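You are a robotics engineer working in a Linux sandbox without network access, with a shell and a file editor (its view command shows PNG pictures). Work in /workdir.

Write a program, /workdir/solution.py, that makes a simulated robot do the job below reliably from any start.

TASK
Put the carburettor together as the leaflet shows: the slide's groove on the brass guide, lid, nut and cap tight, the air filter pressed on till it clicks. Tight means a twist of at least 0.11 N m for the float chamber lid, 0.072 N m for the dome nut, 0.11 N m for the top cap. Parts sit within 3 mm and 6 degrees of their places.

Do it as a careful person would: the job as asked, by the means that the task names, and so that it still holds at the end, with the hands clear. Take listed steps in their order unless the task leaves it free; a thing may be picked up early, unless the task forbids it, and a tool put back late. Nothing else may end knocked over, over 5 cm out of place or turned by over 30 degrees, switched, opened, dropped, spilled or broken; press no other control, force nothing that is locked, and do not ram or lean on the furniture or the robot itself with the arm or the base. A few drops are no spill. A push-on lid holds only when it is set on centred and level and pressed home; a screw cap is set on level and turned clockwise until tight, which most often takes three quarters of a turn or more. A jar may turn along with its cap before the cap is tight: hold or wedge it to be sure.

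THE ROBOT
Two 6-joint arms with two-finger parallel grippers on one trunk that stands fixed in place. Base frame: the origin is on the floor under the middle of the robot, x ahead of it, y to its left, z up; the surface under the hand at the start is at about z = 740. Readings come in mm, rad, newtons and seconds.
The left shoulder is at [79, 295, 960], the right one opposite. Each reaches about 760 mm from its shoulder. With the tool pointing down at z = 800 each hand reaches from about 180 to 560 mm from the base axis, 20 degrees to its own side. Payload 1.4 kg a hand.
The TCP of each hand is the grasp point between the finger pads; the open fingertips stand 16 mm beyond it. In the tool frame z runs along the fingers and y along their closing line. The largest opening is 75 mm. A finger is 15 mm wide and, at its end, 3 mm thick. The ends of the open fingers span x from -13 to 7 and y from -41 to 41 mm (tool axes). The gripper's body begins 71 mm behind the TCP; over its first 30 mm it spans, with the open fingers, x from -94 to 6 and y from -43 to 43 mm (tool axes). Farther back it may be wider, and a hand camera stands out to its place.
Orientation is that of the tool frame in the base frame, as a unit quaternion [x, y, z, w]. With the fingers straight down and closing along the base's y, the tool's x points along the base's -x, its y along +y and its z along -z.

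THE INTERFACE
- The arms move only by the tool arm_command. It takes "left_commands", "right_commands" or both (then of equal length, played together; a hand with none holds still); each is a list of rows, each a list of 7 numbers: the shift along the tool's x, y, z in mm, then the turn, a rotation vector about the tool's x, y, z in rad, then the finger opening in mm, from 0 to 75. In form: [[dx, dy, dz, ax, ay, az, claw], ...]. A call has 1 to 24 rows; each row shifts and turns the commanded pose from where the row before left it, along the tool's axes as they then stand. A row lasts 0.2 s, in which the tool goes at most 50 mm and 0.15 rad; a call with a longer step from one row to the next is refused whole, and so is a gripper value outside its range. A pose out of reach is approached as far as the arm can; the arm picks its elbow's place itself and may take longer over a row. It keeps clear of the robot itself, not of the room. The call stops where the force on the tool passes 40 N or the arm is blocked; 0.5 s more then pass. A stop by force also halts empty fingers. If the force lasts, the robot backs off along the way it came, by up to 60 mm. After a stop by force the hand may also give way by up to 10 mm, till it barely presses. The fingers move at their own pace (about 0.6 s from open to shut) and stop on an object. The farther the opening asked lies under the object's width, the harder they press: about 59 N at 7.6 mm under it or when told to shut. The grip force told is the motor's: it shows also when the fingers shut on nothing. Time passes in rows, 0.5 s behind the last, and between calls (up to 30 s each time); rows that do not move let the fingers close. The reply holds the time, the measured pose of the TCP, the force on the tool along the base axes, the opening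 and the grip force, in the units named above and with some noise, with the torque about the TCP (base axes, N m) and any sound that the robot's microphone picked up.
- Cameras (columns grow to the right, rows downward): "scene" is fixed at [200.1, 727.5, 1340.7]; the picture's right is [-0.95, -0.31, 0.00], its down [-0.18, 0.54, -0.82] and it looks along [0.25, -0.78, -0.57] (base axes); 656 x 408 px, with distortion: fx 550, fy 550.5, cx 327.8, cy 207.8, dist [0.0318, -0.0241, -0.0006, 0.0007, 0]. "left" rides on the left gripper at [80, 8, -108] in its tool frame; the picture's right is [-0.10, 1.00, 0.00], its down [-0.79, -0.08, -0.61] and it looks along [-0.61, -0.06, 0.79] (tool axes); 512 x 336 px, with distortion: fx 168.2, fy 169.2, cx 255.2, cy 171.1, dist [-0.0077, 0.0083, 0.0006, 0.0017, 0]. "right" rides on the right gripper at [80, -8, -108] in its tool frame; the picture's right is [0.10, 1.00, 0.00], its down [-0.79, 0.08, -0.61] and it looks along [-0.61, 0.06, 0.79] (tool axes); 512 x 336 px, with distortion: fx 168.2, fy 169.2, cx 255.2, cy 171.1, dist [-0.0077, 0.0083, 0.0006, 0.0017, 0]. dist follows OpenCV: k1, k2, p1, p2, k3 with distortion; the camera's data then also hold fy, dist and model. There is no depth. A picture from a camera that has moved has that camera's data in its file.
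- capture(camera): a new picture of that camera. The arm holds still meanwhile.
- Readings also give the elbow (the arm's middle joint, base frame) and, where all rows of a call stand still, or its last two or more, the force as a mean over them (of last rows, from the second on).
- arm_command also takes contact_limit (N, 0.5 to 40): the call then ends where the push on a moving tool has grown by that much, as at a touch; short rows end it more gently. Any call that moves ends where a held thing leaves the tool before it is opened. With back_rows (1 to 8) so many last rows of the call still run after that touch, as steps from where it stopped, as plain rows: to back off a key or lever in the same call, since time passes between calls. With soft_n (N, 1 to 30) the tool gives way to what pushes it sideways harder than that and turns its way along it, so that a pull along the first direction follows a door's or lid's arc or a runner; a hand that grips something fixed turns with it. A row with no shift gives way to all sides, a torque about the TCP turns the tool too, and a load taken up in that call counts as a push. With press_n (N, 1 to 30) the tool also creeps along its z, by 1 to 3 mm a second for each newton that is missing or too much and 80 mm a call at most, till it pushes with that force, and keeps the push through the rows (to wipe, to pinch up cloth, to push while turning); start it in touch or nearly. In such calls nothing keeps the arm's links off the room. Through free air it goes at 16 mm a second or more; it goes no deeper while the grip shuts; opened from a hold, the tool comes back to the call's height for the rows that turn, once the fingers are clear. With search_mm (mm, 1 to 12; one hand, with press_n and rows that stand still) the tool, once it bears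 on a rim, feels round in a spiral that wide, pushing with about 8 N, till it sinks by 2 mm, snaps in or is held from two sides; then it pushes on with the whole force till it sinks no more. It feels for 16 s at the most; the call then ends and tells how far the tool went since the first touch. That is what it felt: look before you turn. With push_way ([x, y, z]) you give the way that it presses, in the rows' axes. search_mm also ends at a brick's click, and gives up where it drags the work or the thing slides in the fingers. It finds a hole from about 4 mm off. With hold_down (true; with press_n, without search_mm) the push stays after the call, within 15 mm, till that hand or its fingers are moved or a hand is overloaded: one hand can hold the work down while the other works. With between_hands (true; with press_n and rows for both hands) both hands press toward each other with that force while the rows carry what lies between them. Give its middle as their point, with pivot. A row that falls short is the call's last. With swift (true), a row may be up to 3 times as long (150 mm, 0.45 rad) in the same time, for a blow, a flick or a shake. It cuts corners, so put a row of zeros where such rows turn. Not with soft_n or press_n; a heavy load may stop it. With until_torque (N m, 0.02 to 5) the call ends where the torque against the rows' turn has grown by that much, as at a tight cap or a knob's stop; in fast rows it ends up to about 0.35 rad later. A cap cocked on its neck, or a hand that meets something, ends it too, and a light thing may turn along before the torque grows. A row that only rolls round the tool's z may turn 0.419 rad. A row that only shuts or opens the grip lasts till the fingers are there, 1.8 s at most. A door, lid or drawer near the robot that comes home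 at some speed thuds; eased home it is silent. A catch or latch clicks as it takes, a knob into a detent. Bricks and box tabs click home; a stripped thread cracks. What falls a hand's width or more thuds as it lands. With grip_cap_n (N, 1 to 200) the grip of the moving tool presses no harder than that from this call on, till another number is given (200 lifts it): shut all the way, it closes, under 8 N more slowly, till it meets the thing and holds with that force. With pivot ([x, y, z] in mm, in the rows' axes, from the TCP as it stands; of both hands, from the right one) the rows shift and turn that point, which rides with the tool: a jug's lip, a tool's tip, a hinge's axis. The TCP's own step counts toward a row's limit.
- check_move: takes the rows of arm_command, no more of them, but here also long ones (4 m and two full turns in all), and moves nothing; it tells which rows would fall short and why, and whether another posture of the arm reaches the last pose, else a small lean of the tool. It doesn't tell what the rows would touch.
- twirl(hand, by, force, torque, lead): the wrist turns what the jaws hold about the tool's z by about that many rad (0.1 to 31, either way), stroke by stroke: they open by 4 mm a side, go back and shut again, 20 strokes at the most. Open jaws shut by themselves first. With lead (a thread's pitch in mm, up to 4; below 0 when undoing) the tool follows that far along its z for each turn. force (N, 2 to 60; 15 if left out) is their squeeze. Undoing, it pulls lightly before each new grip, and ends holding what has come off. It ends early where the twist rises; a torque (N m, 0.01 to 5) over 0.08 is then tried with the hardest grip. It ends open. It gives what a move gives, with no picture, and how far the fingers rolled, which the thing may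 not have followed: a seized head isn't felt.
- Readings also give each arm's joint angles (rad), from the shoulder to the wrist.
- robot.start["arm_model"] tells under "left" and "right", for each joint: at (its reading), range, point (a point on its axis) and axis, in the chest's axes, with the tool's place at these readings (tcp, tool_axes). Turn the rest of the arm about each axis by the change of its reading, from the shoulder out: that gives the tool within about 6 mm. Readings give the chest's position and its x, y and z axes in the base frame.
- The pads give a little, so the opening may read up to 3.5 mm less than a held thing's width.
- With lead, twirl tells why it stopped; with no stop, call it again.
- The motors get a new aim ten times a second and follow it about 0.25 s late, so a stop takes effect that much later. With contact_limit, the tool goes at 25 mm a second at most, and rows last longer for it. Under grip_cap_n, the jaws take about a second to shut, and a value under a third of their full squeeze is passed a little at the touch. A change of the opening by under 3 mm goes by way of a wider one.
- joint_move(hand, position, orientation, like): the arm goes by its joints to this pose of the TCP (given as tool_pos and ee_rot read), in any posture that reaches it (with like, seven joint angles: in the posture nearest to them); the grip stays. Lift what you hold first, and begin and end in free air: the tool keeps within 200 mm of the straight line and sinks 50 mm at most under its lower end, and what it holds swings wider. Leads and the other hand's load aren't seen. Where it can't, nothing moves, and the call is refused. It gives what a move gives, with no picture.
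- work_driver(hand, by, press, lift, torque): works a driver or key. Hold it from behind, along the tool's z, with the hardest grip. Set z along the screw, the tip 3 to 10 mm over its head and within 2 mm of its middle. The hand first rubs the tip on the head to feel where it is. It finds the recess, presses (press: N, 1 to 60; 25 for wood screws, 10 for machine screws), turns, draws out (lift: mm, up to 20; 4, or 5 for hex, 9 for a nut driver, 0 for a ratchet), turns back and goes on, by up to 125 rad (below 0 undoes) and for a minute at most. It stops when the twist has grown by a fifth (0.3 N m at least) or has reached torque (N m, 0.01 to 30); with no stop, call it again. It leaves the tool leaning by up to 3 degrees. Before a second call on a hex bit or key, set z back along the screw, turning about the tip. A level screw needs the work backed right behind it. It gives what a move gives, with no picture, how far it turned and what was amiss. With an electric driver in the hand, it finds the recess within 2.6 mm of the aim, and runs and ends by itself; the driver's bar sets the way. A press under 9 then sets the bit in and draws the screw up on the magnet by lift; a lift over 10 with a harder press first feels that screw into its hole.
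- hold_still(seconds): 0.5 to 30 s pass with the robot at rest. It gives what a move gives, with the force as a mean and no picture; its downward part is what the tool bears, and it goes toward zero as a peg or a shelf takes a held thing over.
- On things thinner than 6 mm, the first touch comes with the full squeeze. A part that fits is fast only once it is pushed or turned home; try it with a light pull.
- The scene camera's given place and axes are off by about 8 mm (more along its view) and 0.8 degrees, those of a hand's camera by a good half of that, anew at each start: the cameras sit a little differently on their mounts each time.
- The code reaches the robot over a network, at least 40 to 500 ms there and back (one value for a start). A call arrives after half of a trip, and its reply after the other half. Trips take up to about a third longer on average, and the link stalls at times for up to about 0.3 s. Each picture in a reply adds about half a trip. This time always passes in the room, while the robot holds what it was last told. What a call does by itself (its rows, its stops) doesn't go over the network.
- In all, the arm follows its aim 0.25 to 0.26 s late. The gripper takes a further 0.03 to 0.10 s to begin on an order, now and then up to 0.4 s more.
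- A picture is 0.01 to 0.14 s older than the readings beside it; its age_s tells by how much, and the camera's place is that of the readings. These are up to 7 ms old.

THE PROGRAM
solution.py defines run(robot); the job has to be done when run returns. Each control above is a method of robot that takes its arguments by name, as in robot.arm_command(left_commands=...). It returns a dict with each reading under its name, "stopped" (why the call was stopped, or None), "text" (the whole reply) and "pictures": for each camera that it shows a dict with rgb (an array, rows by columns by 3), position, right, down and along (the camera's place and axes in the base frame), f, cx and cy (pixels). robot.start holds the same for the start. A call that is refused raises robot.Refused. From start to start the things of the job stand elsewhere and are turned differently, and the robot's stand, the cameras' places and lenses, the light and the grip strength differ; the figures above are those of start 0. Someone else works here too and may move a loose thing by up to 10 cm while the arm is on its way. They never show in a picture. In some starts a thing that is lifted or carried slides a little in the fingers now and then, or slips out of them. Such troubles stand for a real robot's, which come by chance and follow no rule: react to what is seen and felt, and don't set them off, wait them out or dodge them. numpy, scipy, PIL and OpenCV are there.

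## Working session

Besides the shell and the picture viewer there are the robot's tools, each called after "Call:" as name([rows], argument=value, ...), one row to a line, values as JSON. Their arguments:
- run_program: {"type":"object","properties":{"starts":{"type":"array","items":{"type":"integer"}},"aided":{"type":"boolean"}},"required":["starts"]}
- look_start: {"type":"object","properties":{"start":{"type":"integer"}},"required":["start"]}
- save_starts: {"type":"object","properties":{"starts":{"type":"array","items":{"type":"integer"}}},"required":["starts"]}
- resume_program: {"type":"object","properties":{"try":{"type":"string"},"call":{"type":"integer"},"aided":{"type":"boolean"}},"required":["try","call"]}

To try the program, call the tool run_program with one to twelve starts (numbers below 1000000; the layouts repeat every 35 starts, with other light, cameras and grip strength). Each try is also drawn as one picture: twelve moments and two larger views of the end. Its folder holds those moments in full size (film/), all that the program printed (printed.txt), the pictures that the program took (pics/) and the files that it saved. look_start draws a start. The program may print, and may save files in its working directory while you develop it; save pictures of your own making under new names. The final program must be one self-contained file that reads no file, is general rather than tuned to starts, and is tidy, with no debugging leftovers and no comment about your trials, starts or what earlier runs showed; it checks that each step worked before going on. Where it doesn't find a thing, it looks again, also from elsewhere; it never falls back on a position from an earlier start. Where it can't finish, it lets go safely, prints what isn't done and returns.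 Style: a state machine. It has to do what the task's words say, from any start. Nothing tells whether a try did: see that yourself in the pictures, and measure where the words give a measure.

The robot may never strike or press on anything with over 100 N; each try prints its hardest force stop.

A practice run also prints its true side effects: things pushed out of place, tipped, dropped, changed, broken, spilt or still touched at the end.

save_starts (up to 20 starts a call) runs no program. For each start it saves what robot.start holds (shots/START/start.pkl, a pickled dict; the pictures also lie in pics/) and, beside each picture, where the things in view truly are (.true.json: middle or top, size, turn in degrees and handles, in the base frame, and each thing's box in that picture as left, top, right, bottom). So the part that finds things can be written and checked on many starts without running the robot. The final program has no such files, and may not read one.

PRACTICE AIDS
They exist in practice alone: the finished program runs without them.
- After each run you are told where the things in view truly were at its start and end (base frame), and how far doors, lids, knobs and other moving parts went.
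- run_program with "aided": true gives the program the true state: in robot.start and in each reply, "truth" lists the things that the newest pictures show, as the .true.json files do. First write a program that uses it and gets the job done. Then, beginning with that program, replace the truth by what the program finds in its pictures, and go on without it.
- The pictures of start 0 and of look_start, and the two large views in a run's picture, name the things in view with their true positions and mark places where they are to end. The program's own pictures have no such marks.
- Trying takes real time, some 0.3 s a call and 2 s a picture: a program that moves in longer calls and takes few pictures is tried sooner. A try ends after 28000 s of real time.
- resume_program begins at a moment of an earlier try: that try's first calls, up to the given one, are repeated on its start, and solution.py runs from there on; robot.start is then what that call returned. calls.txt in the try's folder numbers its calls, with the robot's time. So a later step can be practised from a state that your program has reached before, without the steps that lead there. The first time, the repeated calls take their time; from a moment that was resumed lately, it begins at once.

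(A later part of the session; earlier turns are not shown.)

```bash
cd /workdir/dev; cat src/70_job.py
```

```text
# ---------------------------------------------------------------- the job

# The left hand's poses for looking over the bench (x, y, z, yaw and lean in degrees); the right one mirrors them.
SURVEY = np.array([(300, 80, 880, -10, 0), (400, 120, 870, -55, 10), (480, 110, 880, 10, 25),
                   (380, 60, 870, 45, -5), (520, 20, 880, -25, 35), (340, 20, 850, -85, 15)], float)

# The misses that may remain, along and about the base axes (mm and degrees).
FOR_GRIPPING, FOR_STANDING = (1, 1, 1.5, 1.5, 1.5, 4), (4, 4, 2, 1.5, 1.5, 4)
FOR_INSERTING, FOR_PUSHING = (0.45, 0.45, 2, 1.2, 1.2, 2.5), (0.8, 0.8, 0.6, 1.5, 1.5, 1.5)

SHOULDER = 1                        # the joint that alone takes a part into its mouth
BODY_WEIGHT = 2.3                   # N
RUN_PRESS, TIGHT_PRESS, LOOSE_PRESS = 12, 26, 30    # N down on a screwed part, so that the mat holds the body
TIGHT_GRIP = 55                     # N
LAST_STROKE, OVERRUN = 60 * DEG, 30 * DEG           # the last stroke starts and ends so far from the seat
ALONG = 8 * DEG                     # the body must follow the last stroke so far
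SPOUT_LEAD = 1 * DEG                # by which the nut's last stroke takes the union along
PUSHES = (4, 7, 10, 12.5)           # N on the filter
MOST_TRIES, MOST_TROUBLES = 10, 12


class State(Enum):
    SURVEY = auto()         # look over the bench and find the parts
    CHOOSE = auto()         # decide what comes next
    FETCH = auto()          # pick a part up
    SET_DOWN = auto()       # stand it on the mat
    CARRY = auto()          # bring it over the body
    INSERT = auto()         # lower it into its place
    REACH = auto()          # put a hand round a part that is not tight yet
    REGRIP = auto()         # go back for another stroke
    SCREW = auto()          # turn by one stroke
    STRAIGHTEN = auto()     # set the union's spout right
    LOOSEN = auto()         # turn back a part that is cocked or has locked the union askew
    BRACE = auto()          # bring the filter near and hold the body
    PUSH_ON = auto()        # press the filter home
    RELEASE = auto()        # let go of filter and body
    CHECK = auto()          # see that the part sits right
    RECOVER = auto()        # get the hands clear after trouble
    FINISH = auto()         # leave the bench
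    END = auto()


class Job:
    """The state machine: each state is the method of its name and returns the next state."""

    def __init__(self, robot):
        self.bench = Bench(robot)
        self.done = []              # the parts that sit right
        self.surveys = self.tries = self.troubles = 0
        self.doubts = 0             # troubles since the last look over the bench or the last part
        self.errand = None
        self.arm = self.bench.arms[0]       # the arm at work
        self.origin = None          # where the load was picked up
        self.stroke = None
        self.turned = 0.0           # rad that the part has gone down its thread
        self.snug = False           # whether it has begun to take the body along
        self.undo_to = None         # how far it has to be turned back
        self.undone = 0             # how often it has been
        self.spout_right = False
        self.searched = False       # whether the bench has been looked over since the part was put on

    def run(self, state=State.SURVEY):
        while state is not State.END:
            entered(self, state) #dev
            try:
                state = getattr(self, state.name.lower())()
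            except Exception as trouble:
                if not isinstance(trouble, Trouble): traceback.print_exc(file=_D.out) #dev
                print(f"{state.name}: {trouble}")
                note('TROUBLE', state.name, trouble) #dev
                self.troubles, self.doubts = self.troubles + 1, self.doubts + 1
                if state is State.FINISH:
                    break
                state = State.RECOVER if self.troubles < MOST_TROUBLES + 3 else State.FINISH
        missing = [part.name for part in STEPS if part not in self.done]
        print("Not fitted: " + ", ".join(missing) if missing else "The carburettor is put together.")

    @property
    def step(self):
        return STEPS[len(self.done)]

    @property
    def body(self):
        return self.bench.places[BODY]

    # -- finding and choosing

    def survey(self):
        bench, first = self.bench, self.bench.mat is None
        blanket = Relief(np.maximum(bench.ground, TABLE + bench.assembly.height), [])
        poses = SURVEY + np.sin(self.surveys * np.array([2.4, 1.3, 0, 4.1, 0])) * [30, 40, 0, 25, 0]
        self.surveys, self.doubts = self.surveys + 1, 0
        views = []
        for arm in bench.arms:
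            bench.park(bench.other(arm), blanket)
            bench.rise(arm, relief=blanket)
            side = np.sign(arm.base[1])
            for x, y, z, yaw, lean in poses:
                pose = Pose([x, side * y, z + bench.assembly.height - BODY.shape.height],
                            tool_axes(side * yaw * DEG, lean * DEG))
                if np.isfinite(arm.effort(pose)):
                    bench.travel(arm, pose, 75, blanket)
                    views.append(bench.capture(arm) if first else bench.look(arm))
            if first:
                arm.seen_mount = fit_mount([view for view in views if view.arm is arm], arm.seen_mount)
        bench.park(bench.arms[-1], blanket)
        if first:
            views = calibrate(views, bench.arms, bench.map)
            adjust_bundle(views, bench.arms, bench.map)
            bench.mat, bench.ground = map_ground(views)
            for view in views: keep(bench, view) #dev
        bench.search_all(views, self.step)
        self.searched = True
        note('  ', len(views), 'views', [(part.name, versus(part, place)) for part, place in bench.places.items()]) #dev
        return State.CHOOSE

    def choose(self):
        bench = self.bench
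        if self.done == STEPS or self.troubles >= MOST_TROUBLES or self.undone > 3:
            return State.FINISH
        part = self.step.twin if self.step.twin in bench.places else self.step
        missing = [thing for thing in (BODY, part) if thing not in bench.places and thing not in bench.fitted]
        if self.doubts > (0 if missing else 1):
            return State.SURVEY
        if missing:
            raise Trouble(f"the {missing[0].name} is not found")
        self.tries += 1
        if self.tries > MOST_TRIES:
            self.tries = 0
            raise Trouble(f"the {self.step.name} makes no headway")
        if self.spout_due and not self.undoing:
            return State.STRAIGHTEN
        if part in bench.fitted and not part.thread:
            return State.CHECK
        planner = Planner(bench, part)
        if part in bench.fitted and planner.workable():
            self.stroke = planner.stroke()
            return State.REACH
        self.errand = planner.next_errand()
        note('   errand', self.errand.part.name, self.errand.grasp.arm.side, 'lean %.0f' % (180 - self.errand.grasp.pose.tilt / DEG), self.errand.spot and (self.errand.spot.p[:2], round(self.errand.spot.yaw / DEG))) #dev
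        return State.FETCH

    def swing_to(self, arm, pose, claw=None):
        """Swings an arm to a pose, with the other one out of its way."""
        self.arm = arm
        self.bench.park(self.bench.other(arm))
        self.bench.travel(arm, pose, claw)

    def go_to(self, arm, pose, claw=None):
        self.swing_to(arm, pose, claw)
        return self.bench.look(arm)

    def views_of(self, part):
        """Pictures of a part on the body, one after the other, each from another side."""
        bench, seat = self.bench, self.body(part.seat.p)
        if length((self.arm.pose.p - seat)[:2]) > 120:
            over = [*seat[:2], TABLE + bench.assembly.height + 35]
            stations = [(arm, Pose(over, tool_axes(heading(seat - arm.base)))) for arm in bench.arms]
            self.swing_to(*min(stations, key=lambda station: station[0].effort(station[1])))
        bench.rise(self.arm)
        start = self.arm.pose
        for swing in (0, 40, -40, 80, -80):
            pose = start.turned_about(seat, UP * swing * DEG).raised(25)
            if swing == 0 or np.isfinite(self.arm.effort(pose)):
                view = self.go_to(self.arm, pose) if swing else bench.look(self.arm)
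                bench.sight(view, BODY)
                yield view

    # -- picking up and setting down

    def take_hold(self, arm, pose, part, force, width=None):
        arm.trim(pose, FOR_GRIPPING, PAD, tries=4)
        miss = arm.miss(pose, PAD) #dev
        arm.relax()
        arm.grip(0, grip_cap_n=force)
        note('   grip miss', miss, 'opening', arm.opening) #dev
        if not arm.holds(width or part.width):
            raise Trouble(f"the fingers shut to {arm.opening:.0f} mm on the {part.name}")

    def has_slid(self, view):
        """Whether the load has slid in the fingers, so that it has to be picked up anew."""
        slid = self.bench.sight_load(view)
        if slid:
            print(f"the {self.bench.load.part.name} has slid in the fingers")
        return slid

    def fetch(self):
        bench, part, station = self.bench, self.errand.part, self.errand.grasp
        arm, width = station.arm, bench.handle(part)[0]
        grasp = bench.places[part].inverse() @ station.pose
        view = self.go_to(arm, station.pose.raised(station.hover), min(width + SPARE, 75))
        if bench.sight(view, part) or bench.watch(view, part):
            return State.CHOOSE
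        arm.glide((bench.places[part] @ grasp).raised(4))
        if bench.sight(bench.look(arm), part):
            bench.rise(arm)
            return State.CHOOSE
        self.take_hold(arm, bench.places[part] @ grasp, part, part.force, width)
        tool, self.origin = bench.look(arm).tool, bench.places.pop(part)
        bench.load = Load(part, arm, hold_of(part, tool, self.origin))
        arm.burden = BODY_WEIGHT * (part is BODY)
        arm.glide(arm.pose.raised(12), 4)
        bench.rise(arm, 25)
        if part.righted and not self.errand.spot:
            bench.load = Load(part.twin, arm, bench.load.hold @ part.righted, unsure=True)
        if bench.load.unsure or self.has_slid(bench.look(arm)) or self.errand.spot:
            return State.SET_DOWN
        return State.BRACE if part is FILTER else State.CARRY

    def set_down(self):
        bench, load = self.bench, self.bench.load
        arm, planner = load.arm, Planner(bench, load.part)
        wishes = [(self.errand.spot or self.origin, False)] + [(spot, True) for spot in [self.origin, *planner.free_spots()]]
        station = next(filter(None, (planner.delivery(load, *wish) for wish in wishes)), None)
        if not station:
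            raise Trouble(f"there is no spot for the {load.part.name}")
        spot, view = station.pose(load.hold.p), self.go_to(arm, station.pose.raised(station.hover))
        if bench.watch(view, None):
            return State.SET_DOWN
        if not load.unsure:
            bench.sight_load(view)
        goal, doubt = station.pose.shifted(spot - station.pose(load.hold.p)), 7 * load.unsure
        arm.glide(goal.raised(6 + doubt))
        arm.trim(goal.raised(5 + doubt), FOR_STANDING, load.hold.p, tries=3)
        arm.lower(load.pose.p[2] - TABLE + 2 + doubt / 2)
        note('   stood', load.pose.p) #dev
        bench.places[load.part] = standing(*load.pose.p[:2], load.pose.yaw)
        bench.groove *= not (load.unsure and load.part is SLIDE)
        self.let_go(min(bench.handle(load.part)[0] + SPARE, 75))
        bench.rise(arm, 25)
        bench.sight(bench.look(arm), load.part)
        return State.CHOOSE

    def let_go(self, opening):
        arm, self.bench.load = self.bench.load.arm, None
        arm.burden = 0.0
        arm.relax()
        arm.grip(opening)

    # -- fitting from above

    def carry(self):
        bench, load = self.bench, self.bench.load
        station = Planner(bench, load.part).delivery(load)
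        if not station:
            return State.SET_DOWN
        view = self.go_to(load.arm, station.pose.raised(station.hover))
        if self.has_slid(view):
            return State.SET_DOWN
        return State.CARRY if bench.sight(view, BODY) else State.INSERT

    def insert(self):
        bench, load = self.bench, self.bench.load
        part, arm = load.part, load.arm
        facing = np.eye(3) if part.keyed else about_z(load.pose.yaw - self.body.yaw)

        def at_mouth():
            return self.body @ Pose(part.at_height(part.mouth).p + offset, facing) @ load.hold.inverse()

        def over_mouth():
            q = arm.solve(at_mouth())
            q[SHOULDER] += 7 / arm.jacobian(q)[1][2, SHOULDER]
            return arm.pose_at(q)

        def depth():
            return part.mouth - self.body.inverse()(load.pose.p)[2]

        for offset in np.vstack([np.zeros((2, 3)), circle(1, 0, 3)]):
            arm.glide(over_mouth().raised(1.5))
            for look in range(4):
                view = bench.look(arm)
                slid = look == 0 and self.has_slid(view)
                if bench.sight(view, BODY) or slid:
                    bench.rise(arm)
                    return State.SET_DOWN if slid else State.CARRY
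                note('   aim', self.body.inverse()(load.pose.p) - part.at_height(part.mouth).p) #dev
                if arm.trim(over_mouth(), FOR_INSERTING, load.hold.p, SHOULDER, tries=0):
                    break
                arm.trim(over_mouth(), FOR_INSERTING, load.hold.p, SHOULDER, tries=5)
            arm.edge(at_mouth().raised(-1), load.hold.p, [SHOULDER])
            note('   entered', self.body.inverse()(load.pose.p) - part.at_height(part.mouth).p) #dev
            arm.lower(part.depth - depth() + 2 * bool(part.thread))
            if part is SLIDE and 1 < depth() < part.depth - 3:
                self.feel_for_guide(depth)
            bench.sight(bench.look(arm), BODY)
            note('   inserted', self.body.inverse()(load.pose.p) - part.at_height(part.mouth).p, versus(part, load.pose)) #dev
            if depth() > part.depth - 3:
                break
            arm.glide(arm.pose.raised(depth() + 6), 3, free=False)
        else:
            raise Trouble(f"the {part.name} does not go in")
        self.searched = False
        if part.thread:
            self.stroke, self.turned = Planner(bench, part).stroke(arm), 0.0
            self.snug, self.spout_right, self.undo_to = False, False, None
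            bench.put_on(part, part.at_height(part.mouth - part.depth))
            bench.load = None
            return State.SCREW
        self.let_go(part.width + STROKE_SPARE)
        bench.put_on(part, part.seat)
        return State.CHECK

    def feel_for_guide(self, depth):
        """Twists the slide to and fro in the bore till its groove takes the guide."""
        arm = self.bench.load.arm
        for twist in (10, -20, 30, -40):
            arm.relax()
            arm.follow(arm.arc(self.bench.load.pose.p, twist * DEG), free=False)
            arm.lower(SLIDE.depth - depth())
            note('   twist', twist, 'depth %.1f' % depth()) #dev
            if depth() > SLIDE.depth - 3:
                return
        self.bench.groove[:] = 0
        raise Trouble("the slide's groove does not take the guide")

    # -- screwing

    @property
    def nearly_tight(self):
        return self.snug or self.turned > self.step.thread - LAST_STROKE - 15 * DEG

    @property
    def undoing(self):
        return self.undo_to is not None

    @property
    def spout_due(self):
        """Whether the union must be set straight now, before the nut locks it."""
        return self.step is NUT and NUT in self.bench.fitted and self.nearly_tight and not self.spout_right

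    def stroke_start(self):
        ahead = Pose(R=about_z(-self.stroke.span * self.undoing))
        return self.body @ self.bench.fitted[self.step] @ ahead @ self.stroke.grasp

    def reach(self):
        arm, part = self.stroke.arm, self.step
        view = self.go_to(arm, self.stroke_start().raised(self.stroke.hover), part.width + STROKE_SPARE)
        if self.bench.sight(view, BODY):
            return State.CHOOSE
        arm.glide(self.stroke_start().raised(4))
        self.bench.sight(self.bench.look(arm), BODY)
        return State.REGRIP

    def regrip(self):
        arm, part, start = self.stroke.arm, self.step, self.stroke_start()
        if np.isinf(arm.effort(start)):
            self.bench.rise(arm)
            return State.CHOOSE
        usual = -1 if self.undoing else 1
        back = wrap(start.yaw - arm.pose.yaw - usual) + usual
        if abs(back) > ALONG:
            shares = np.linspace(1, 0, int(abs(back) / 0.11) + 2)[1:]
            swing = turned_by(start, -back * shares, self.body(part.seat.p)).raised(3 * np.sin(np.pi * shares) ** 0.5)
            arm.follow([arm.solve(pose) for pose in swing[arm.room(arm.postures(swing)) > 0.01]])
        self.take_hold(arm, start, part, TIGHT_GRIP if self.nearly_tight else part.force)
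        return State.LOOSEN if self.undoing else State.SCREW

    def twist(self, angle, press):
        """Turns the gripped part while pressing on it and lets go; returns how far the body has followed."""
        bench, arm, part = self.bench, self.stroke.arm, self.step
        centre, before, force = self.body(part.seat.p), arm.pose.yaw, -UP * press
        inward = np.clip(CHAMBER / 2 - part.seat.p[0], -15, 15) * (press > RUN_PRESS)
        bearing = self.body(part.seat.p + [inward, 0, 0])
        path = [arm.q] * 3 + arm.arc(centre, angle)
        arm.push(path, [force / 3, force * 2 / 3] + [force] * (len(path) - 2), bearing)
        angle = wrap(arm.pose.yaw - before)
        lag = (arm.aim - arm.q - arm.strain(arm.q, force, bearing)) * 1000; op = arm.opening; zz = arm.pose.p[2] - 756; tz = arm.reading('ft_torque')[2] #dev
        arm.relax()
        arm.grip(part.width + STROKE_SPARE)
        view = bench.look(arm)
        along = bench.sight_turned(view, centre, angle)
        self.turned -= angle - along
        left = max(1 - self.turned / part.thread, 0)
        bench.put_on(part, part.seat.raised(left * (part.mouth - part.depth - part.seat.p[2])))
        note('   stroke %.0f along %.0f turned %.0f proud %.1f share %.2f op %.1f tip %.1f lag %.0f' % (angle / DEG, along / DEG, self.turned / DEG, *bench.sight_fitted(view, part, bench.fitted[part]), op, zz, lag[5]), tz, truly(part)) #dev
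        return abs(along)

    def screw(self):
        part, last = self.step, self.nearly_tight
        left = part.thread - self.turned
        angle = np.clip(left, 0, LAST_STROKE + 15 * DEG) + OVERRUN if last else left - LAST_STROKE
        along = self.twist(-min(max(angle, OVERRUN), self.stroke.span), TIGHT_PRESS if last else RUN_PRESS)
        if along > ALONG and last:
            return State.CHECK
        if self.turned > part.thread + 4 * np.pi:
            self.turned, self.undo_to = part.thread, -LAST_STROKE
            raise Trouble(f"the {part.name} does not get tight")
        self.snug = along > ALONG
        if self.snug or self.spout_due:
            self.bench.rise(self.stroke.arm)
            return State.CHOOSE
        return State.REGRIP

    def loosen(self):
        part, before = self.step, self.turned
        self.twist(min(self.stroke.span, LAST_STROKE), LOOSE_PRESS)
        self.snug = False
        if self.undo_to < self.turned < before - ALONG:
            return State.REGRIP
        self.bench.rise(self.stroke.arm)
        self.undo_to, self.undone = None, self.undone + 1
        if self.turned < 0:
            self.fit_anew(part.at_height(part.mouth - part.depth))
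        return State.CHOOSE

    def spout_error(self):
        """By how much the union is turned off its seat."""
        for view in self.views_of(UNION):
            angle = self.bench.sight_spout(view)
            note('   spout', angle and '%.1f' % (angle / DEG), truly(UNION), truly(BODY)) #dev
            if angle is not None:
                return angle
        raise Trouble("the union's spout is not in sight")

    def straighten(self):
        bench = self.bench
        station = Planner(bench, UNION).regrasp()
        if not station:
            self.errand = Planner(bench, BODY).body_errand(UNION)
            if not self.errand:
                raise Trouble("no hand reaches the union")
            return State.FETCH
        arm, known = station.arm, bench.fitted[UNION].yaw
        self.swing_to(arm, station.pose.raised(station.hover), UNION.width + STROKE_SPARE)
        grasp = (self.body @ bench.fitted[UNION]).inverse() @ station.pose
        angle = self.spout_error() - SPOUT_LEAD
        self.spout_right = abs(angle) < (2 + 0.2 * self.tries) * DEG
        if self.spout_right or abs(wrap(angle - known)) > 25 * DEG:
            return State.CHOOSE
        grasp = UNION.seat @ Pose(R=about_z(known)) @ grasp
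        bench.travel(arm, self.body @ grasp.raised(station.hover))
        arm.glide(self.body @ grasp.raised(5))
        bench.sight(bench.look(arm), BODY)
        self.take_hold(arm, self.body @ grasp, UNION, UNION.force)
        angle = np.clip(angle, -40 * DEG, 40 * DEG)
        arm.follow(arm.arc(self.body(UNION.seat.p), -angle), free=False)
        bench.put_on(UNION, bench.fitted[UNION] @ Pose(R=about_z(-angle)))
        arm.relax()
        arm.grip(UNION.width + STROKE_SPARE)
        bench.rise(arm)
        return State.CHOOSE

    # -- the filter

    def push_pose(self, gap, height=0.0):
        return (self.body @ FILTER.seat @ self.bench.load.hold.inverse().raised(gap)).raised(height)

    def brace(self):
        bench, pusher = self.bench, self.bench.load.arm
        holder, bench.link.clicked = bench.other(pusher), False
        view = self.go_to(pusher, self.push_pose(PUSH_GAP, 40))
        if self.has_slid(view):
            return State.SET_DOWN
        if bench.sight(view, BODY):
            return State.BRACE if np.isfinite(Planner(bench, FILTER).push_cost(pusher, self.body)) else State.SET_DOWN
        bench.travel(holder, self.body @ BRACE @ Pose([0, 0, -BRACE_RUN]), BRACE_OPENING)
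        pusher.glide(self.push_pose(PUSH_GAP, 2))
        bench.look(pusher)
        for back in (20, 3):
            view = bench.look(holder)
            if bench.sight(view, BODY):
                raise Trouble("the body has been moved")
            if back == 20:
                bench.sight_facing(view)
            holder.glide(self.body @ BRACE @ Pose([0, 0, -back]))
        self.take_hold(holder, self.body @ BRACE, BODY, BODY.force)
        return State.PUSH_ON

    def push_on(self):
        bench, load = self.bench, self.bench.load
        pusher, holder = load.arm, bench.other(load.arm)
        for height in (0, 0, 2, -2):
            bench.sight(bench.look(pusher), BODY)
            pusher.glide(self.push_pose(12, height), 4)
            for _ in range(3):
                bench.sight(bench.look(pusher), BODY)
                note('   aim', (self.body @ FILTER.seat).inverse()(load.pose.p), versus(FILTER, load.pose)) #dev
                if pusher.trim(self.push_pose(12, height), FOR_PUSHING, load.hold.p, tries=0):
                    break
                pusher.trim(self.push_pose(12, height), FOR_PUSHING, load.hold.p, tries=5)
            pusher.edge(self.push_pose(0, height), load.hold.p, [joint for joint in range(6) if joint != SHOULDER])
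            note('   touch', (self.body @ FILTER.seat).inverse()(load.pose.p)) #dev
            self.press_home(pusher, holder)
            if bench.link.clicked:
                return State.RELEASE
            pusher.glide(self.push_pose(PUSH_GAP, height), 4, free=False)
        raise Trouble("the filter does not click")

    def release(self):
        bench, pusher = self.bench, self.bench.load.arm
        holder, self.searched = bench.other(pusher), False
        bench.put_on(FILTER, FILTER.seat)
        self.let_go(66)
        pusher.glide(pusher.pose @ Pose([0, 0, -50]))
        holder.grip(BRACE_OPENING)
        holder.glide(holder.pose @ Pose([0, 0, -BRACE_RUN]))
        self.arm = pusher
        return State.CHECK

    def press_home(self, pusher, holder):
        """Presses filter and body together, harder and harder till they click."""
        link, inward, point = self.bench.link, self.body.R[:, 1], self.body(FILTER.seat.p)
        postures = {pusher: (pusher.q, inward), holder: (holder.q, -inward)}
        for most in PUSHES:
            if link.clicked:
                break
            forces = np.linspace(most - 3, most, 5)
            play_together({arm: [q + arm.lead(q, 0) + arm.strain(q, way * force, point) for force in forces]
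                           for arm, (q, way) in postures.items()})
            note('   press', most, (self.body @ FILTER.seat).inverse()(self.bench.load.pose.p), pusher.reading('ft_force')) #dev
        play_together({arm: list(np.linspace(arm.aim, arm.q + arm.lead(arm.q, 0), 6)[1:]) for arm in postures})

    # -- checking, recovering and ending

    def fit_anew(self, pose):
        """Counts the part, which is at a pose on the body, among those that are still to be fetched."""
        self.bench.take_off(self.step)
        self.bench.places[self.step] = self.body @ pose

    def check(self):
        bench, part = self.bench, self.step
        pose = part.at_height(part.mouth - part.depth) if part in HIDDEN else bench.fitted[part]
        for view in self.views_of(part):
            proud, share = bench.sight_fitted(view, part, pose)
            note('   CHECKED', part.name, 'proud %.1f share %.2f' % (proud, share), truly(part), truly(BODY)) #dev
            if share > SEEN or part in HIDDEN:
                break
        else:
            if not self.searched:
                return State.SURVEY
            print(f"the {part.name} is hard to see, but it is nowhere else on the bench")
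        if part is FILTER and not bench.link.clicked:
            bench.take_off(FILTER)
            raise Trouble("the filter has come off again")
        if part.thread and self.turned < part.thread - np.pi and proud > 2:
            self.undo_to = -LAST_STROKE
        elif part is NUT and abs(self.spout_error()) > min(4.5 + self.undone, 5.5) * DEG:
            self.spout_right, self.undo_to = False, min(self.turned, part.thread) - 20 * DEG
        elif part.depth and not part.thread and proud > 4 and share > CLEAR:
            self.fit_anew(Pose(part.seat.p + proud * UP, pose.R))
        else:
            self.done.append(part)
            self.tries = self.doubts = self.undone = 0
        return State.CHOOSE

    def recover(self):
        bench, load = self.bench, self.bench.load
        if load and load.part is FILTER and bench.link.clicked:
            return State.RELEASE
        if load and not load.arm.holds(bench.handle(load.part)[0]):
            print(f"the {load.part.name} has slipped out")
            load.arm.burden, bench.load = 0.0, None
            load = None
        for arm in bench.arms:
            arm.unbend()
        if load:
            load.arm.glide(load.arm.pose.shifted(20 * load.pose.R[:, 2]), 4, free=False)
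        for arm in bench.arms:
            if not load or arm is not load.arm:
                arm.relax()
                arm.grip(min(arm.opening + STROKE_SPARE, 75) if arm.claw == 0 else arm.claw)
            bench.rise(arm)
        if load:
            self.errand.spot, load.unsure = None, True
            return State.SET_DOWN
        return State.CHOOSE

    def finish(self):
        bench = self.bench
        if bench.load:
            bench.load.arm.lower(bench.load.pose.p[2] - TABLE)
            self.let_go(75)
        for arm in bench.arms:
            if arm.claw == 0:
                arm.grip(min(arm.opening + STROKE_SPARE, 75))
            bench.rise(arm)
        for arm in bench.arms:
            bench.park(arm)
        return State.END


def run(robot):
    Job(robot).run()
```

```bash
cd /workdir/dev; cat src/50_bench.py
```

```text
# ---------------------------------------------------------------- what the robot knows of the bench

class Plan:
    """A plan view of the bench in cells; rows run along x and columns along y."""

    CORNER, CELL, SHAPE = np.array([40, -520]), 2, (420, 520)

    @classmethod
    def cells(cls, points):
        cells = np.clip(((points[..., :2] - cls.CORNER) / cls.CELL + 0.5).astype(int), 0, np.array(cls.SHAPE) - 1)
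        return cells[..., 0], cells[..., 1]

    @classmethod
    def inside(cls, mask):
        """How far each cell lies inside a mask, in mm."""
        return cls.CELL * cv2.distanceTransform(np.uint8(mask), cv2.DIST_L2, 5)

    @classmethod
    def patches(cls, mask, least):
        """The outlines of those patches of a mask that cover more than least mm2."""
        mask = cv2.morphologyEx(np.uint8(mask), cv2.MORPH_OPEN, disc(3))
        outlines = cv2.findContours(mask, cv2.RETR_EXTERNAL, cv2.CHAIN_APPROX_SIMPLE)[0]
        return [outline for outline in outlines if cv2.contourArea(outline) * cls.CELL ** 2 > least]

    @classmethod
    def filled(cls, outline):
        return cv2.fillPoly(np.zeros(cls.SHAPE, np.uint8), [outline], 1) > 0


def map_ground(views):
    """The mat's mask, and the heights of what is not bench: the leaflet leans back, the rest is low."""
    total, weight = np.zeros(Plan.SHAPE + (4,)), np.full(Plan.SHAPE + (1,), 1e-12)
    for view in views:
        layers = np.dstack([view.red, view.yellow, view.light, view.bench, view.free_of([])]).astype(np.float32)
        flat, depth = view.from_above(layers, Plan.CORNER, Plan.SHAPE, cell=Plan.CELL)
        worth = ((flat[..., 4] > 0.99) & (depth < 600))[..., None] / depth[..., None] ** 2
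        total, weight = total + flat[..., :4] * worth, weight + worth
    red, yellow, light, bench = np.moveaxis(total / weight, 2, 0)
    patches = Plan.patches((bench > 0.6) & (red - yellow > 0.035), 20000)
    if not patches:
        raise Trouble("the mat is not in sight")
    mat = Plan.filled(cv2.convexHull(max(patches, key=cv2.contourArea)))
    other = cv2.morphologyEx(np.uint8((bench < 0.5) & ~mat), cv2.MORPH_OPEN, disc(14))
    other[:np.flatnonzero(mat.any(1))[0] + 15] = 0
    heights = np.clip(1.5 * Plan.inside(other) - 20, 0, 55)
    white = (np.hypot(red, yellow) < 0.15) & (light > np.median(light[mat]) + 0.45)
    off_mat = Plan.inside(~mat)
    for outline in Plan.patches(cv2.morphologyEx(np.uint8(white), cv2.MORPH_CLOSE, disc(10)) & other, 10000):
        leaflet = Plan.filled(outline)
        heights = np.maximum(heights, leaflet * np.minimum(1.9 * (off_mat - off_mat[leaflet].min() + 4), 270))
    return mat, np.float32(TABLE + heights)


class Relief:
    """How high things stand, widened by three margins."""

    MARGINS = TIGHT, FAIR, WIDE = 4, 8, 16

    def __init__(self, ground, things):
        self.heights = ground.copy()
        for shape, place in things:
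            points = place(shape.skin)
            np.maximum.at(self.heights, Plan.cells(points), points[:, 2])
        self.widened = {margin: cv2.dilate(self.heights, disc(margin // Plan.CELL)) for margin in self.MARGINS}

    def gap(self, points, margin):
        """How far a set of points, or each of many sets, stays above everything."""
        return (points[..., 2] - self.widened[margin][Plan.cells(points)]).min(-1)

    def hover(self, points):
        """By how much points must rise before they may swing about."""
        return 12 - self.gap(points, self.WIDE)


@dataclass
class Load:
    """A part in a hand; hold is its pose in the tool frame."""
    part: Part
    arm: Arm
    hold: Pose
    unsure: bool = False        # whether it has slid in the fingers or has been lying

    @property
    def pose(self):
        return self.arm.pose @ self.hold


def hold_of(part, tool, place):
    """A standing part's pose in a hand that has shut on it: the pads centre it and set it square."""
    if not part.keyed:
        place = Pose(place.p, about_z(heading(tool.R[:, 1]) - np.pi / 2))
    hold = tool.inverse() @ place
    axis = hold.R[:, 2]
    return Pose(hold.p * [1, 0, 1], turn(np.cross(axis, unit(axis * [1, 0, 1]))) @ hold.R)


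SEEN, CLEAR, SURE = 0.22, 0.35, 0.5     # shares of a part's edges that show: at least, clearly and beyond doubt
FOUND = 0.1                 # how sure a search has to be
SLID = 1.6                  # mm by which a held part must have moved to count as slid


def gap_between(arm, q, other, other_q):
    (centres, radii), (other_centres, other_radii) = arm.bulk(q), other.bulk(other_q)
    return (np.linalg.norm(centres[:, None] - other_centres, axis=2) - radii[:, None] - other_radii).min()


class Bench:
    """The arms, the map and the places of the parts; moves the arms without touching anything."""

    def __init__(self, robot):
        self.link = Link(robot)
        self.arms = [Arm(self.link, side) for side in ("left", "right")]
        self.map = BenchMap()
        self.mat = None
        self.ground = np.full(Plan.SHAPE, TABLE, np.float32)
        self.places = {}                # of the parts that stand on the bench
        self.fitted = {}                # the poses of those on the body, in its frame
        self.assembly = BODY.shape
        self.load = None
        self.stand_margin = 20.0        # the least gap between a hand and the robot's stand
        self.groove = np.zeros(180)     # what speaks for each turn of the slide's groove

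    def other(self, arm):
        return self.arms[arm is self.arms[0]]

    def shape(self, part):
        return self.assembly if part is BODY else part.shape

    def handle(self, part):
        """The width and the height at which a part is gripped."""
        if part is BODY and CAP in self.fitted:
            return CAP.width, CAP.seat.p[2] + CAP.grip
        return part.width, part.grip

    def assembled(self, but=None):
        return Shape(BODY.shape.solids + [solid.moved(pose) for part, pose in self.fitted.items()
                                          if part is not but for solid in part.shape.solids])

    def put_on(self, part, pose):
        self.fitted[part] = pose
        self.assembly = self.assembled()

    def take_off(self, part):
        del self.fitted[part]
        self.assembly = self.assembled()

    def things(self, *but):
        return [(self.shape(part), place) for part, place in self.places.items() if part not in but]

    def screens(self, but=None):
        """What may hide a part from a camera."""
        held = [(self.shape(self.load.part), self.load.pose)] if self.load and self.load.part is not but else []
        return self.things(but) + held

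    def relief(self, *but):
        return Relief(self.ground, self.things(*but))

    # -- looking

    def capture(self, arm):
        return View(self.link.call("capture", camera=arm.side)["pictures"][arm.side], arm)

    def look(self, arm):
        """Takes a picture and corrects the arm's pose by the map."""
        view = self.capture(arm)
        if self.map.locate(view, (8, 4)):
            arm.drift = view.pose @ arm.model_camera(view.q).inverse()
            self.map.add(view)
        else: note('   not located') #dev
        keep(self, view) #dev
        return view

    def with_groove(self, view, pose):
        """The slide's pose, turned to where this view and the earlier ones show its groove."""
        self.groove = self.groove + groove_scores(view, pose, self.screens(but=SLIDE))
        angle = groove_turn(self.groove)[0]
        self.groove = np.roll(self.groove, -round(angle / (2 * DEG)))
        note('   groove %.0f conf %.2f' % (angle / DEG, groove_turn(self.groove)[1])) #dev
        return pose @ Pose(R=about_z(angle))

    def search(self, views, part, centres):
        """Looks for a part among the centres, first on the mat.

        Returns the part or its twin, whichever is there, its place and the share of its edges that fit."""
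        cells, best = Plan.cells(centres), (part, None, 0.0)
        on_mat = Plan.inside(~self.mat)[cells] < 10
        beside = ~on_mat & (self.ground[cells] < TABLE + 5) & (centres[:, 0] > STAND_FRONT + 20)
        for among, margin in ((on_mat, 0.05), (beside, 0.15)):
            for kind in sorted(filter(None, (part, part.twin)), key=lambda kind: bool(kind.righted)):
                place, share, sure = find(views, kind, self.shape(kind), centres[among], self.screens(but=part))
                note('   search', kind.name, place and place.p[:2], '%.2f %.2f' % (share, sure)) #dev
                if sure > FOUND and share > max(SEEN, best[2] + margin):
                    best = (kind, place, share)
                if best[2] > SURE:
                    return best
            if best[2] > CLEAR:
                break
        return best

    def search_all(self, views, last):
        """Finds the parts that are not on the body; the last one put on it may have fallen off."""
        centres = np.array([(x, y, TABLE) for x in range(140, 760, 4) for y in range(-360, 360, 4)], float)
        self.places.clear()
        for part in [part for part in BY_LOOKS if part not in self.fitted] + [last] * (last in self.fitted):
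            part, place, share = self.search(views, part, centres)
            if last in self.fitted and last in (part, part.twin):
                if share < CLEAR + 0.05:
                    break
                self.take_off(last)
            if place and part is SLIDE:
                self.groove[:] = 0
                for view in nearest_views(views, place.p + 30 * UP, 8):
                    place = self.with_groove(view, place)
            if place:
                self.places[part] = place

    def sight(self, view, part):
        """Finds a standing part at or near its place; returns whether that has changed much."""
        known = self.places[part]
        place, share = settle([view], part, self.shape(part), known, 4, self.screens(but=part))
        note('   sight', part.name, known.step_to(place)[[0, 1, 5]] / [1, 1, LEVER * DEG], '%.2f' % share, versus(part, place)) #dev
        if share < CLEAR:
            if self.trace(view, part, share + 0.1):
                place, share = self.places.get(part), CLEAR
            if not place:
                return True
        if share < SEEN:
            del self.places[part]
            raise Trouble(f"the {part.name} is not where it was")
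        self.places[part] = self.with_groove(view, place) if part is SLIDE else place
        step = known.step_to(self.places[part])
        return length(step[:3]) > 8 or (part.keyed and abs(step[5]) > 8 * DEG * LEVER)

    def trace(self, view, part, least):
        """Looks round a part's place for it; returns whether it shows by more than a least share."""
        kind, place, share = self.search([view], part, self.places[part].p + level_shifts(130, 3))
        if share > least:
            del self.places[part]
            self.places[kind] = place
            self.groove *= kind is not SLIDE
        return share > least

    def watch(self, view, but):
        """Follows the things near the hand that have been moved; returns whether there are any."""
        moved = False
        for part, known in list(self.places.items()):
            shape, screens = self.shape(part), self.screens(but=part)
            if part is not but and length((known.p - view.tool.p)[:2]) < 170:
                in_sight = len(seen_edges(view, shape, known, screens)[0])
                if in_sight > 0.7 * len(shape.edges(known.inverse()(view.pose.p))[0]):
                    share = settle([view], part, shape, known, 4, screens)[1]
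                    if share < SEEN and self.trace(view, part, CLEAR + 0.05):
                        note('   WATCH moved', part.name, share) #dev
                        moved = moved or part not in self.places or length(self.places[part].p - known.p) > 8
        return moved

    def sight_turned(self, view, centre, most):
        """Finds the body after it may have turned about a centre by up to an angle; returns by how much it has."""
        known, screens, best = self.places[BODY], self.screens(but=BODY), (-np.inf, None)
        for place in turned_by(known, np.sign(most) * np.arange(-8 * DEG, abs(most) + 12 * DEG, 8 * DEG), centre):
            others = shifted_by(place, level_shifts(7, 1.4))
            totals = edge_totals([view], self.assembly, place, others, screens)
            best = max(best, (totals.max(), others[totals.argmax()]), key=lambda option: option[0])
        self.places[BODY] = best[1]
        self.sight(view, BODY)
        return wrap(self.places[BODY].yaw - known.yaw)

    def sight_load(self, view):
        """Finds the held part between the fingers; returns whether it has slid there."""
        load, shape = self.load, self.shape(self.load.part)
        known = view.tool @ load.hold
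        across = unit(np.cross(view.tool.R[:, 1], known([0, 0, shape.height / 2]) - view.pose.p))
        axes = np.c_[across, view.tool.R[:, 1], np.cross(across, view.tool.R[:, 1])]
        shifts = np.arange(-7, 7.1, 0.5)
        poses = shifted_by(known, np.outer(shifts, across))
        totals = edge_totals([view], shape, known, poses)
        pose, share = refine([view], shape, poses[totals.argmax()], (3, 0.3, 0, 0, 0, 0), axes=axes)
        slid = (abs((pose.p - known.p) @ across) > SLID and share > SEEN
                and totals.max() > 1.3 * totals[np.abs(shifts) <= 1].max())
        if not slid:
            pose, share = refine([view], shape, known, (0.1, 0.3, 0, 0, 0, 0), axes=axes, reaches=(1, 1))
        if load.part.lopsided:
            pose, share = refine([view], shape, pose, (0.5, 0.3, 0, 0, 0, 20))
        if load.part is SLIDE:
            self.groove *= not slid
            pose = self.with_groove(view, pose)
        note('   load', load.part.name, known.step_to(pose)[:3] @ axes, '%.2f' % share, versus(load.part, pose), 'SLID' * bool(slid)) #dev
        load.hold, load.unsure = view.tool.inverse() @ pose, load.unsure or slid
        return slid

    def sight_facing(self, view):
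        """Finds the held filter behind the body from the other hand, which looks along the tube."""
        known, screens = self.load.pose, [(self.assembly, self.places[BODY])]
        pose = best_of([view], FILTER.shape, known, shifted_by(known, level_shifts(6, 0.6) @ known.R.T), screens)
        pose, share = refine([view], FILTER.shape, pose, (3, 3, 0, 0, 0, 0), axes=pose.R, screens=screens)
        note('   facing', known.step_to(pose)[:3], '%.2f' % share, versus(FILTER, pose)) #dev
        if share > SEEN and length(pose.p - known.p) > 1:
            self.load.hold = self.load.arm.pose.inverse() @ pose

    def sight_fitted(self, view, part, pose):
        """How far a part near a pose on the body stands proud of its seat, and the share of its edges that show."""
        body = self.places[BODY]
        pose, screens = body @ pose, [(self.assembled(but=part), body)]
        shifts = np.outer(np.arange(-4, 10.1, 0.5), pose.R[:, 2])
        pose = best_of([view], part.shape, pose, shifted_by(pose, shifts), screens)
        pose, share = refine([view], part.shape, pose, (0, 0, 5, 0, 0, 0), axes=pose.R, screens=screens)
        return (body @ part.seat).inverse()(pose.p)[2], share

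    def sight_spout(self, view):
        """By how much the union is turned off its seat, or None if its spout does not show."""
        body = self.places[BODY]
        seat, others = body @ UNION.seat, self.assembled(but=UNION)
        angles, green = np.arange(-180, 180) * DEG, np.tanh(np.maximum(-view.red - 0.12, 0) / 0.15)
        points = turned_by(seat, angles)([(x, y, 6.5) for x in (-13, -16, -19, -22) for y in (-2, 0, 2)]).reshape(-1, 3)
        seen = view.shows(points) & ~others.hides(body.inverse()(points), body.inverse()(view.pose.p))
        scores = (view.sample(green, view.project(points)) * seen).reshape(len(angles), -1).sum(1)
        if scores.max() < 2.5:
            return None
        place, screens = seat @ Pose(R=about_z(angles[scores.argmax()])), [(others, body)]
        place = best_of([view], UNION.shape, place, turned_by(place, np.arange(-8, 9) * DEG), screens)
        angle = wrap(refine([view], UNION.shape, place, (0, 0, 0, 0, 0, 200), screens=screens)[0].yaw - seat.yaw)
        self.put_on(UNION, UNION.seat @ Pose(R=about_z(angle)))
        return angle

    # -- moving

    def skin(self, arm, claw):
        """The hand and its load in the tool frame."""
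        if self.load and self.load.arm is arm:
            return np.vstack([hand_skin(arm.opening), self.load.hold(self.shape(self.load.part).skin[::3])])
        return hand_skin(max(arm.opening, claw or 0))

    def rise(self, arm, least=0.0, relief=None):
        """Lifts the hand straight up till it may swing about, or as far as the arm reaches."""
        pose = arm.pose
        heights = np.arange(max(least, (relief or self.relief()).hover(pose(self.skin(arm, None)))), 3, -3.0)
        heights = [height for height in heights if arm.room(arm.postures(pose.raised(height))) > 0.03]
        if heights:
            arm.glide(pose.raised(heights[0]), 7)

    def travel(self, arm, goal, claw=None, relief=None):
        """Swings the arm to a pose of the tool, arching over whatever is in the way."""
        arm.drift = Pose()
        relief, skin, other = relief or self.relief(), self.skin(arm, claw), self.other(arm)
        other_q, start, end = other.q, arm.q, arm.solve(goal)

        def free(path):
            """Whether the path keeps its distances; where an end is nearer than that, it gets no nearer."""
            poses = [arm.pose_at(q) for q in path]
            over = np.array([relief.gap(pose(skin), Relief.FAIR) for pose in poses])
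            away = [np.array([length((pose.p - poses[i].p)[:2]) for pose in poses]) for i in (0, -1)]
            least = np.minimum(*[over[i] - 1 + np.maximum(away[i] - 15, 0) for i in (0, -1)])
            others = [(arm.stand_gap(np.array(path), 75), self.stand_margin + 12),
                      (np.array([gap_between(arm, q, other, other_q) for q in path]), 10)]
            return (over >= np.minimum(least, 6)).all() and all(
                gaps.min() >= min(gaps[0] - 2, gaps[-1] - 2, wanted) for gaps, wanted in others)

        middle = arm.solve(Pose([360, 0.55 * arm.base[1], 880], tool_axes(0)))
        for by_way_of in ([], [middle], [np.r_[middle[:5], start[5]], np.r_[middle[:5], end[5]]]):
            for lift in (0, 0.03, 0.06, 0.1, 0.15, 0.22, 0.3):
                stops = [start] + [arm.lifted(q, lift) for q in [start, *by_way_of, end]] + [end]
                if free([start] + along(stops, 0.025)):
                    return arm.follow(along(stops, 0.09), claw)
        raise Trouble(f"the {arm.side} arm finds no free way")

    def park(self, arm, relief=None):
        goal = Pose([270, np.sign(arm.base[1]) * 300, 980], tool_axes(0))
        if length(arm.pose.step_to(goal)) > 40:
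            self.rise(arm, relief=relief)
            self.travel(arm, goal, relief=relief)


def along(stops, pace):
    """Joint angles along a broken line, about pace apart, closer at its ends."""
    marks = np.r_[0, np.cumsum(np.abs(np.diff(stops, axis=0)).sum(1) + 1e-6)]
    share = np.linspace(0, 1, int(marks[-1] / pace) + 4)[1:]
    share = 0.6 * share + 0.4 * share * share * (3 - 2 * share)
    return list(np.stack([np.interp(share * marks[-1], marks, joint) for joint in np.transpose(stops)], 1))
```

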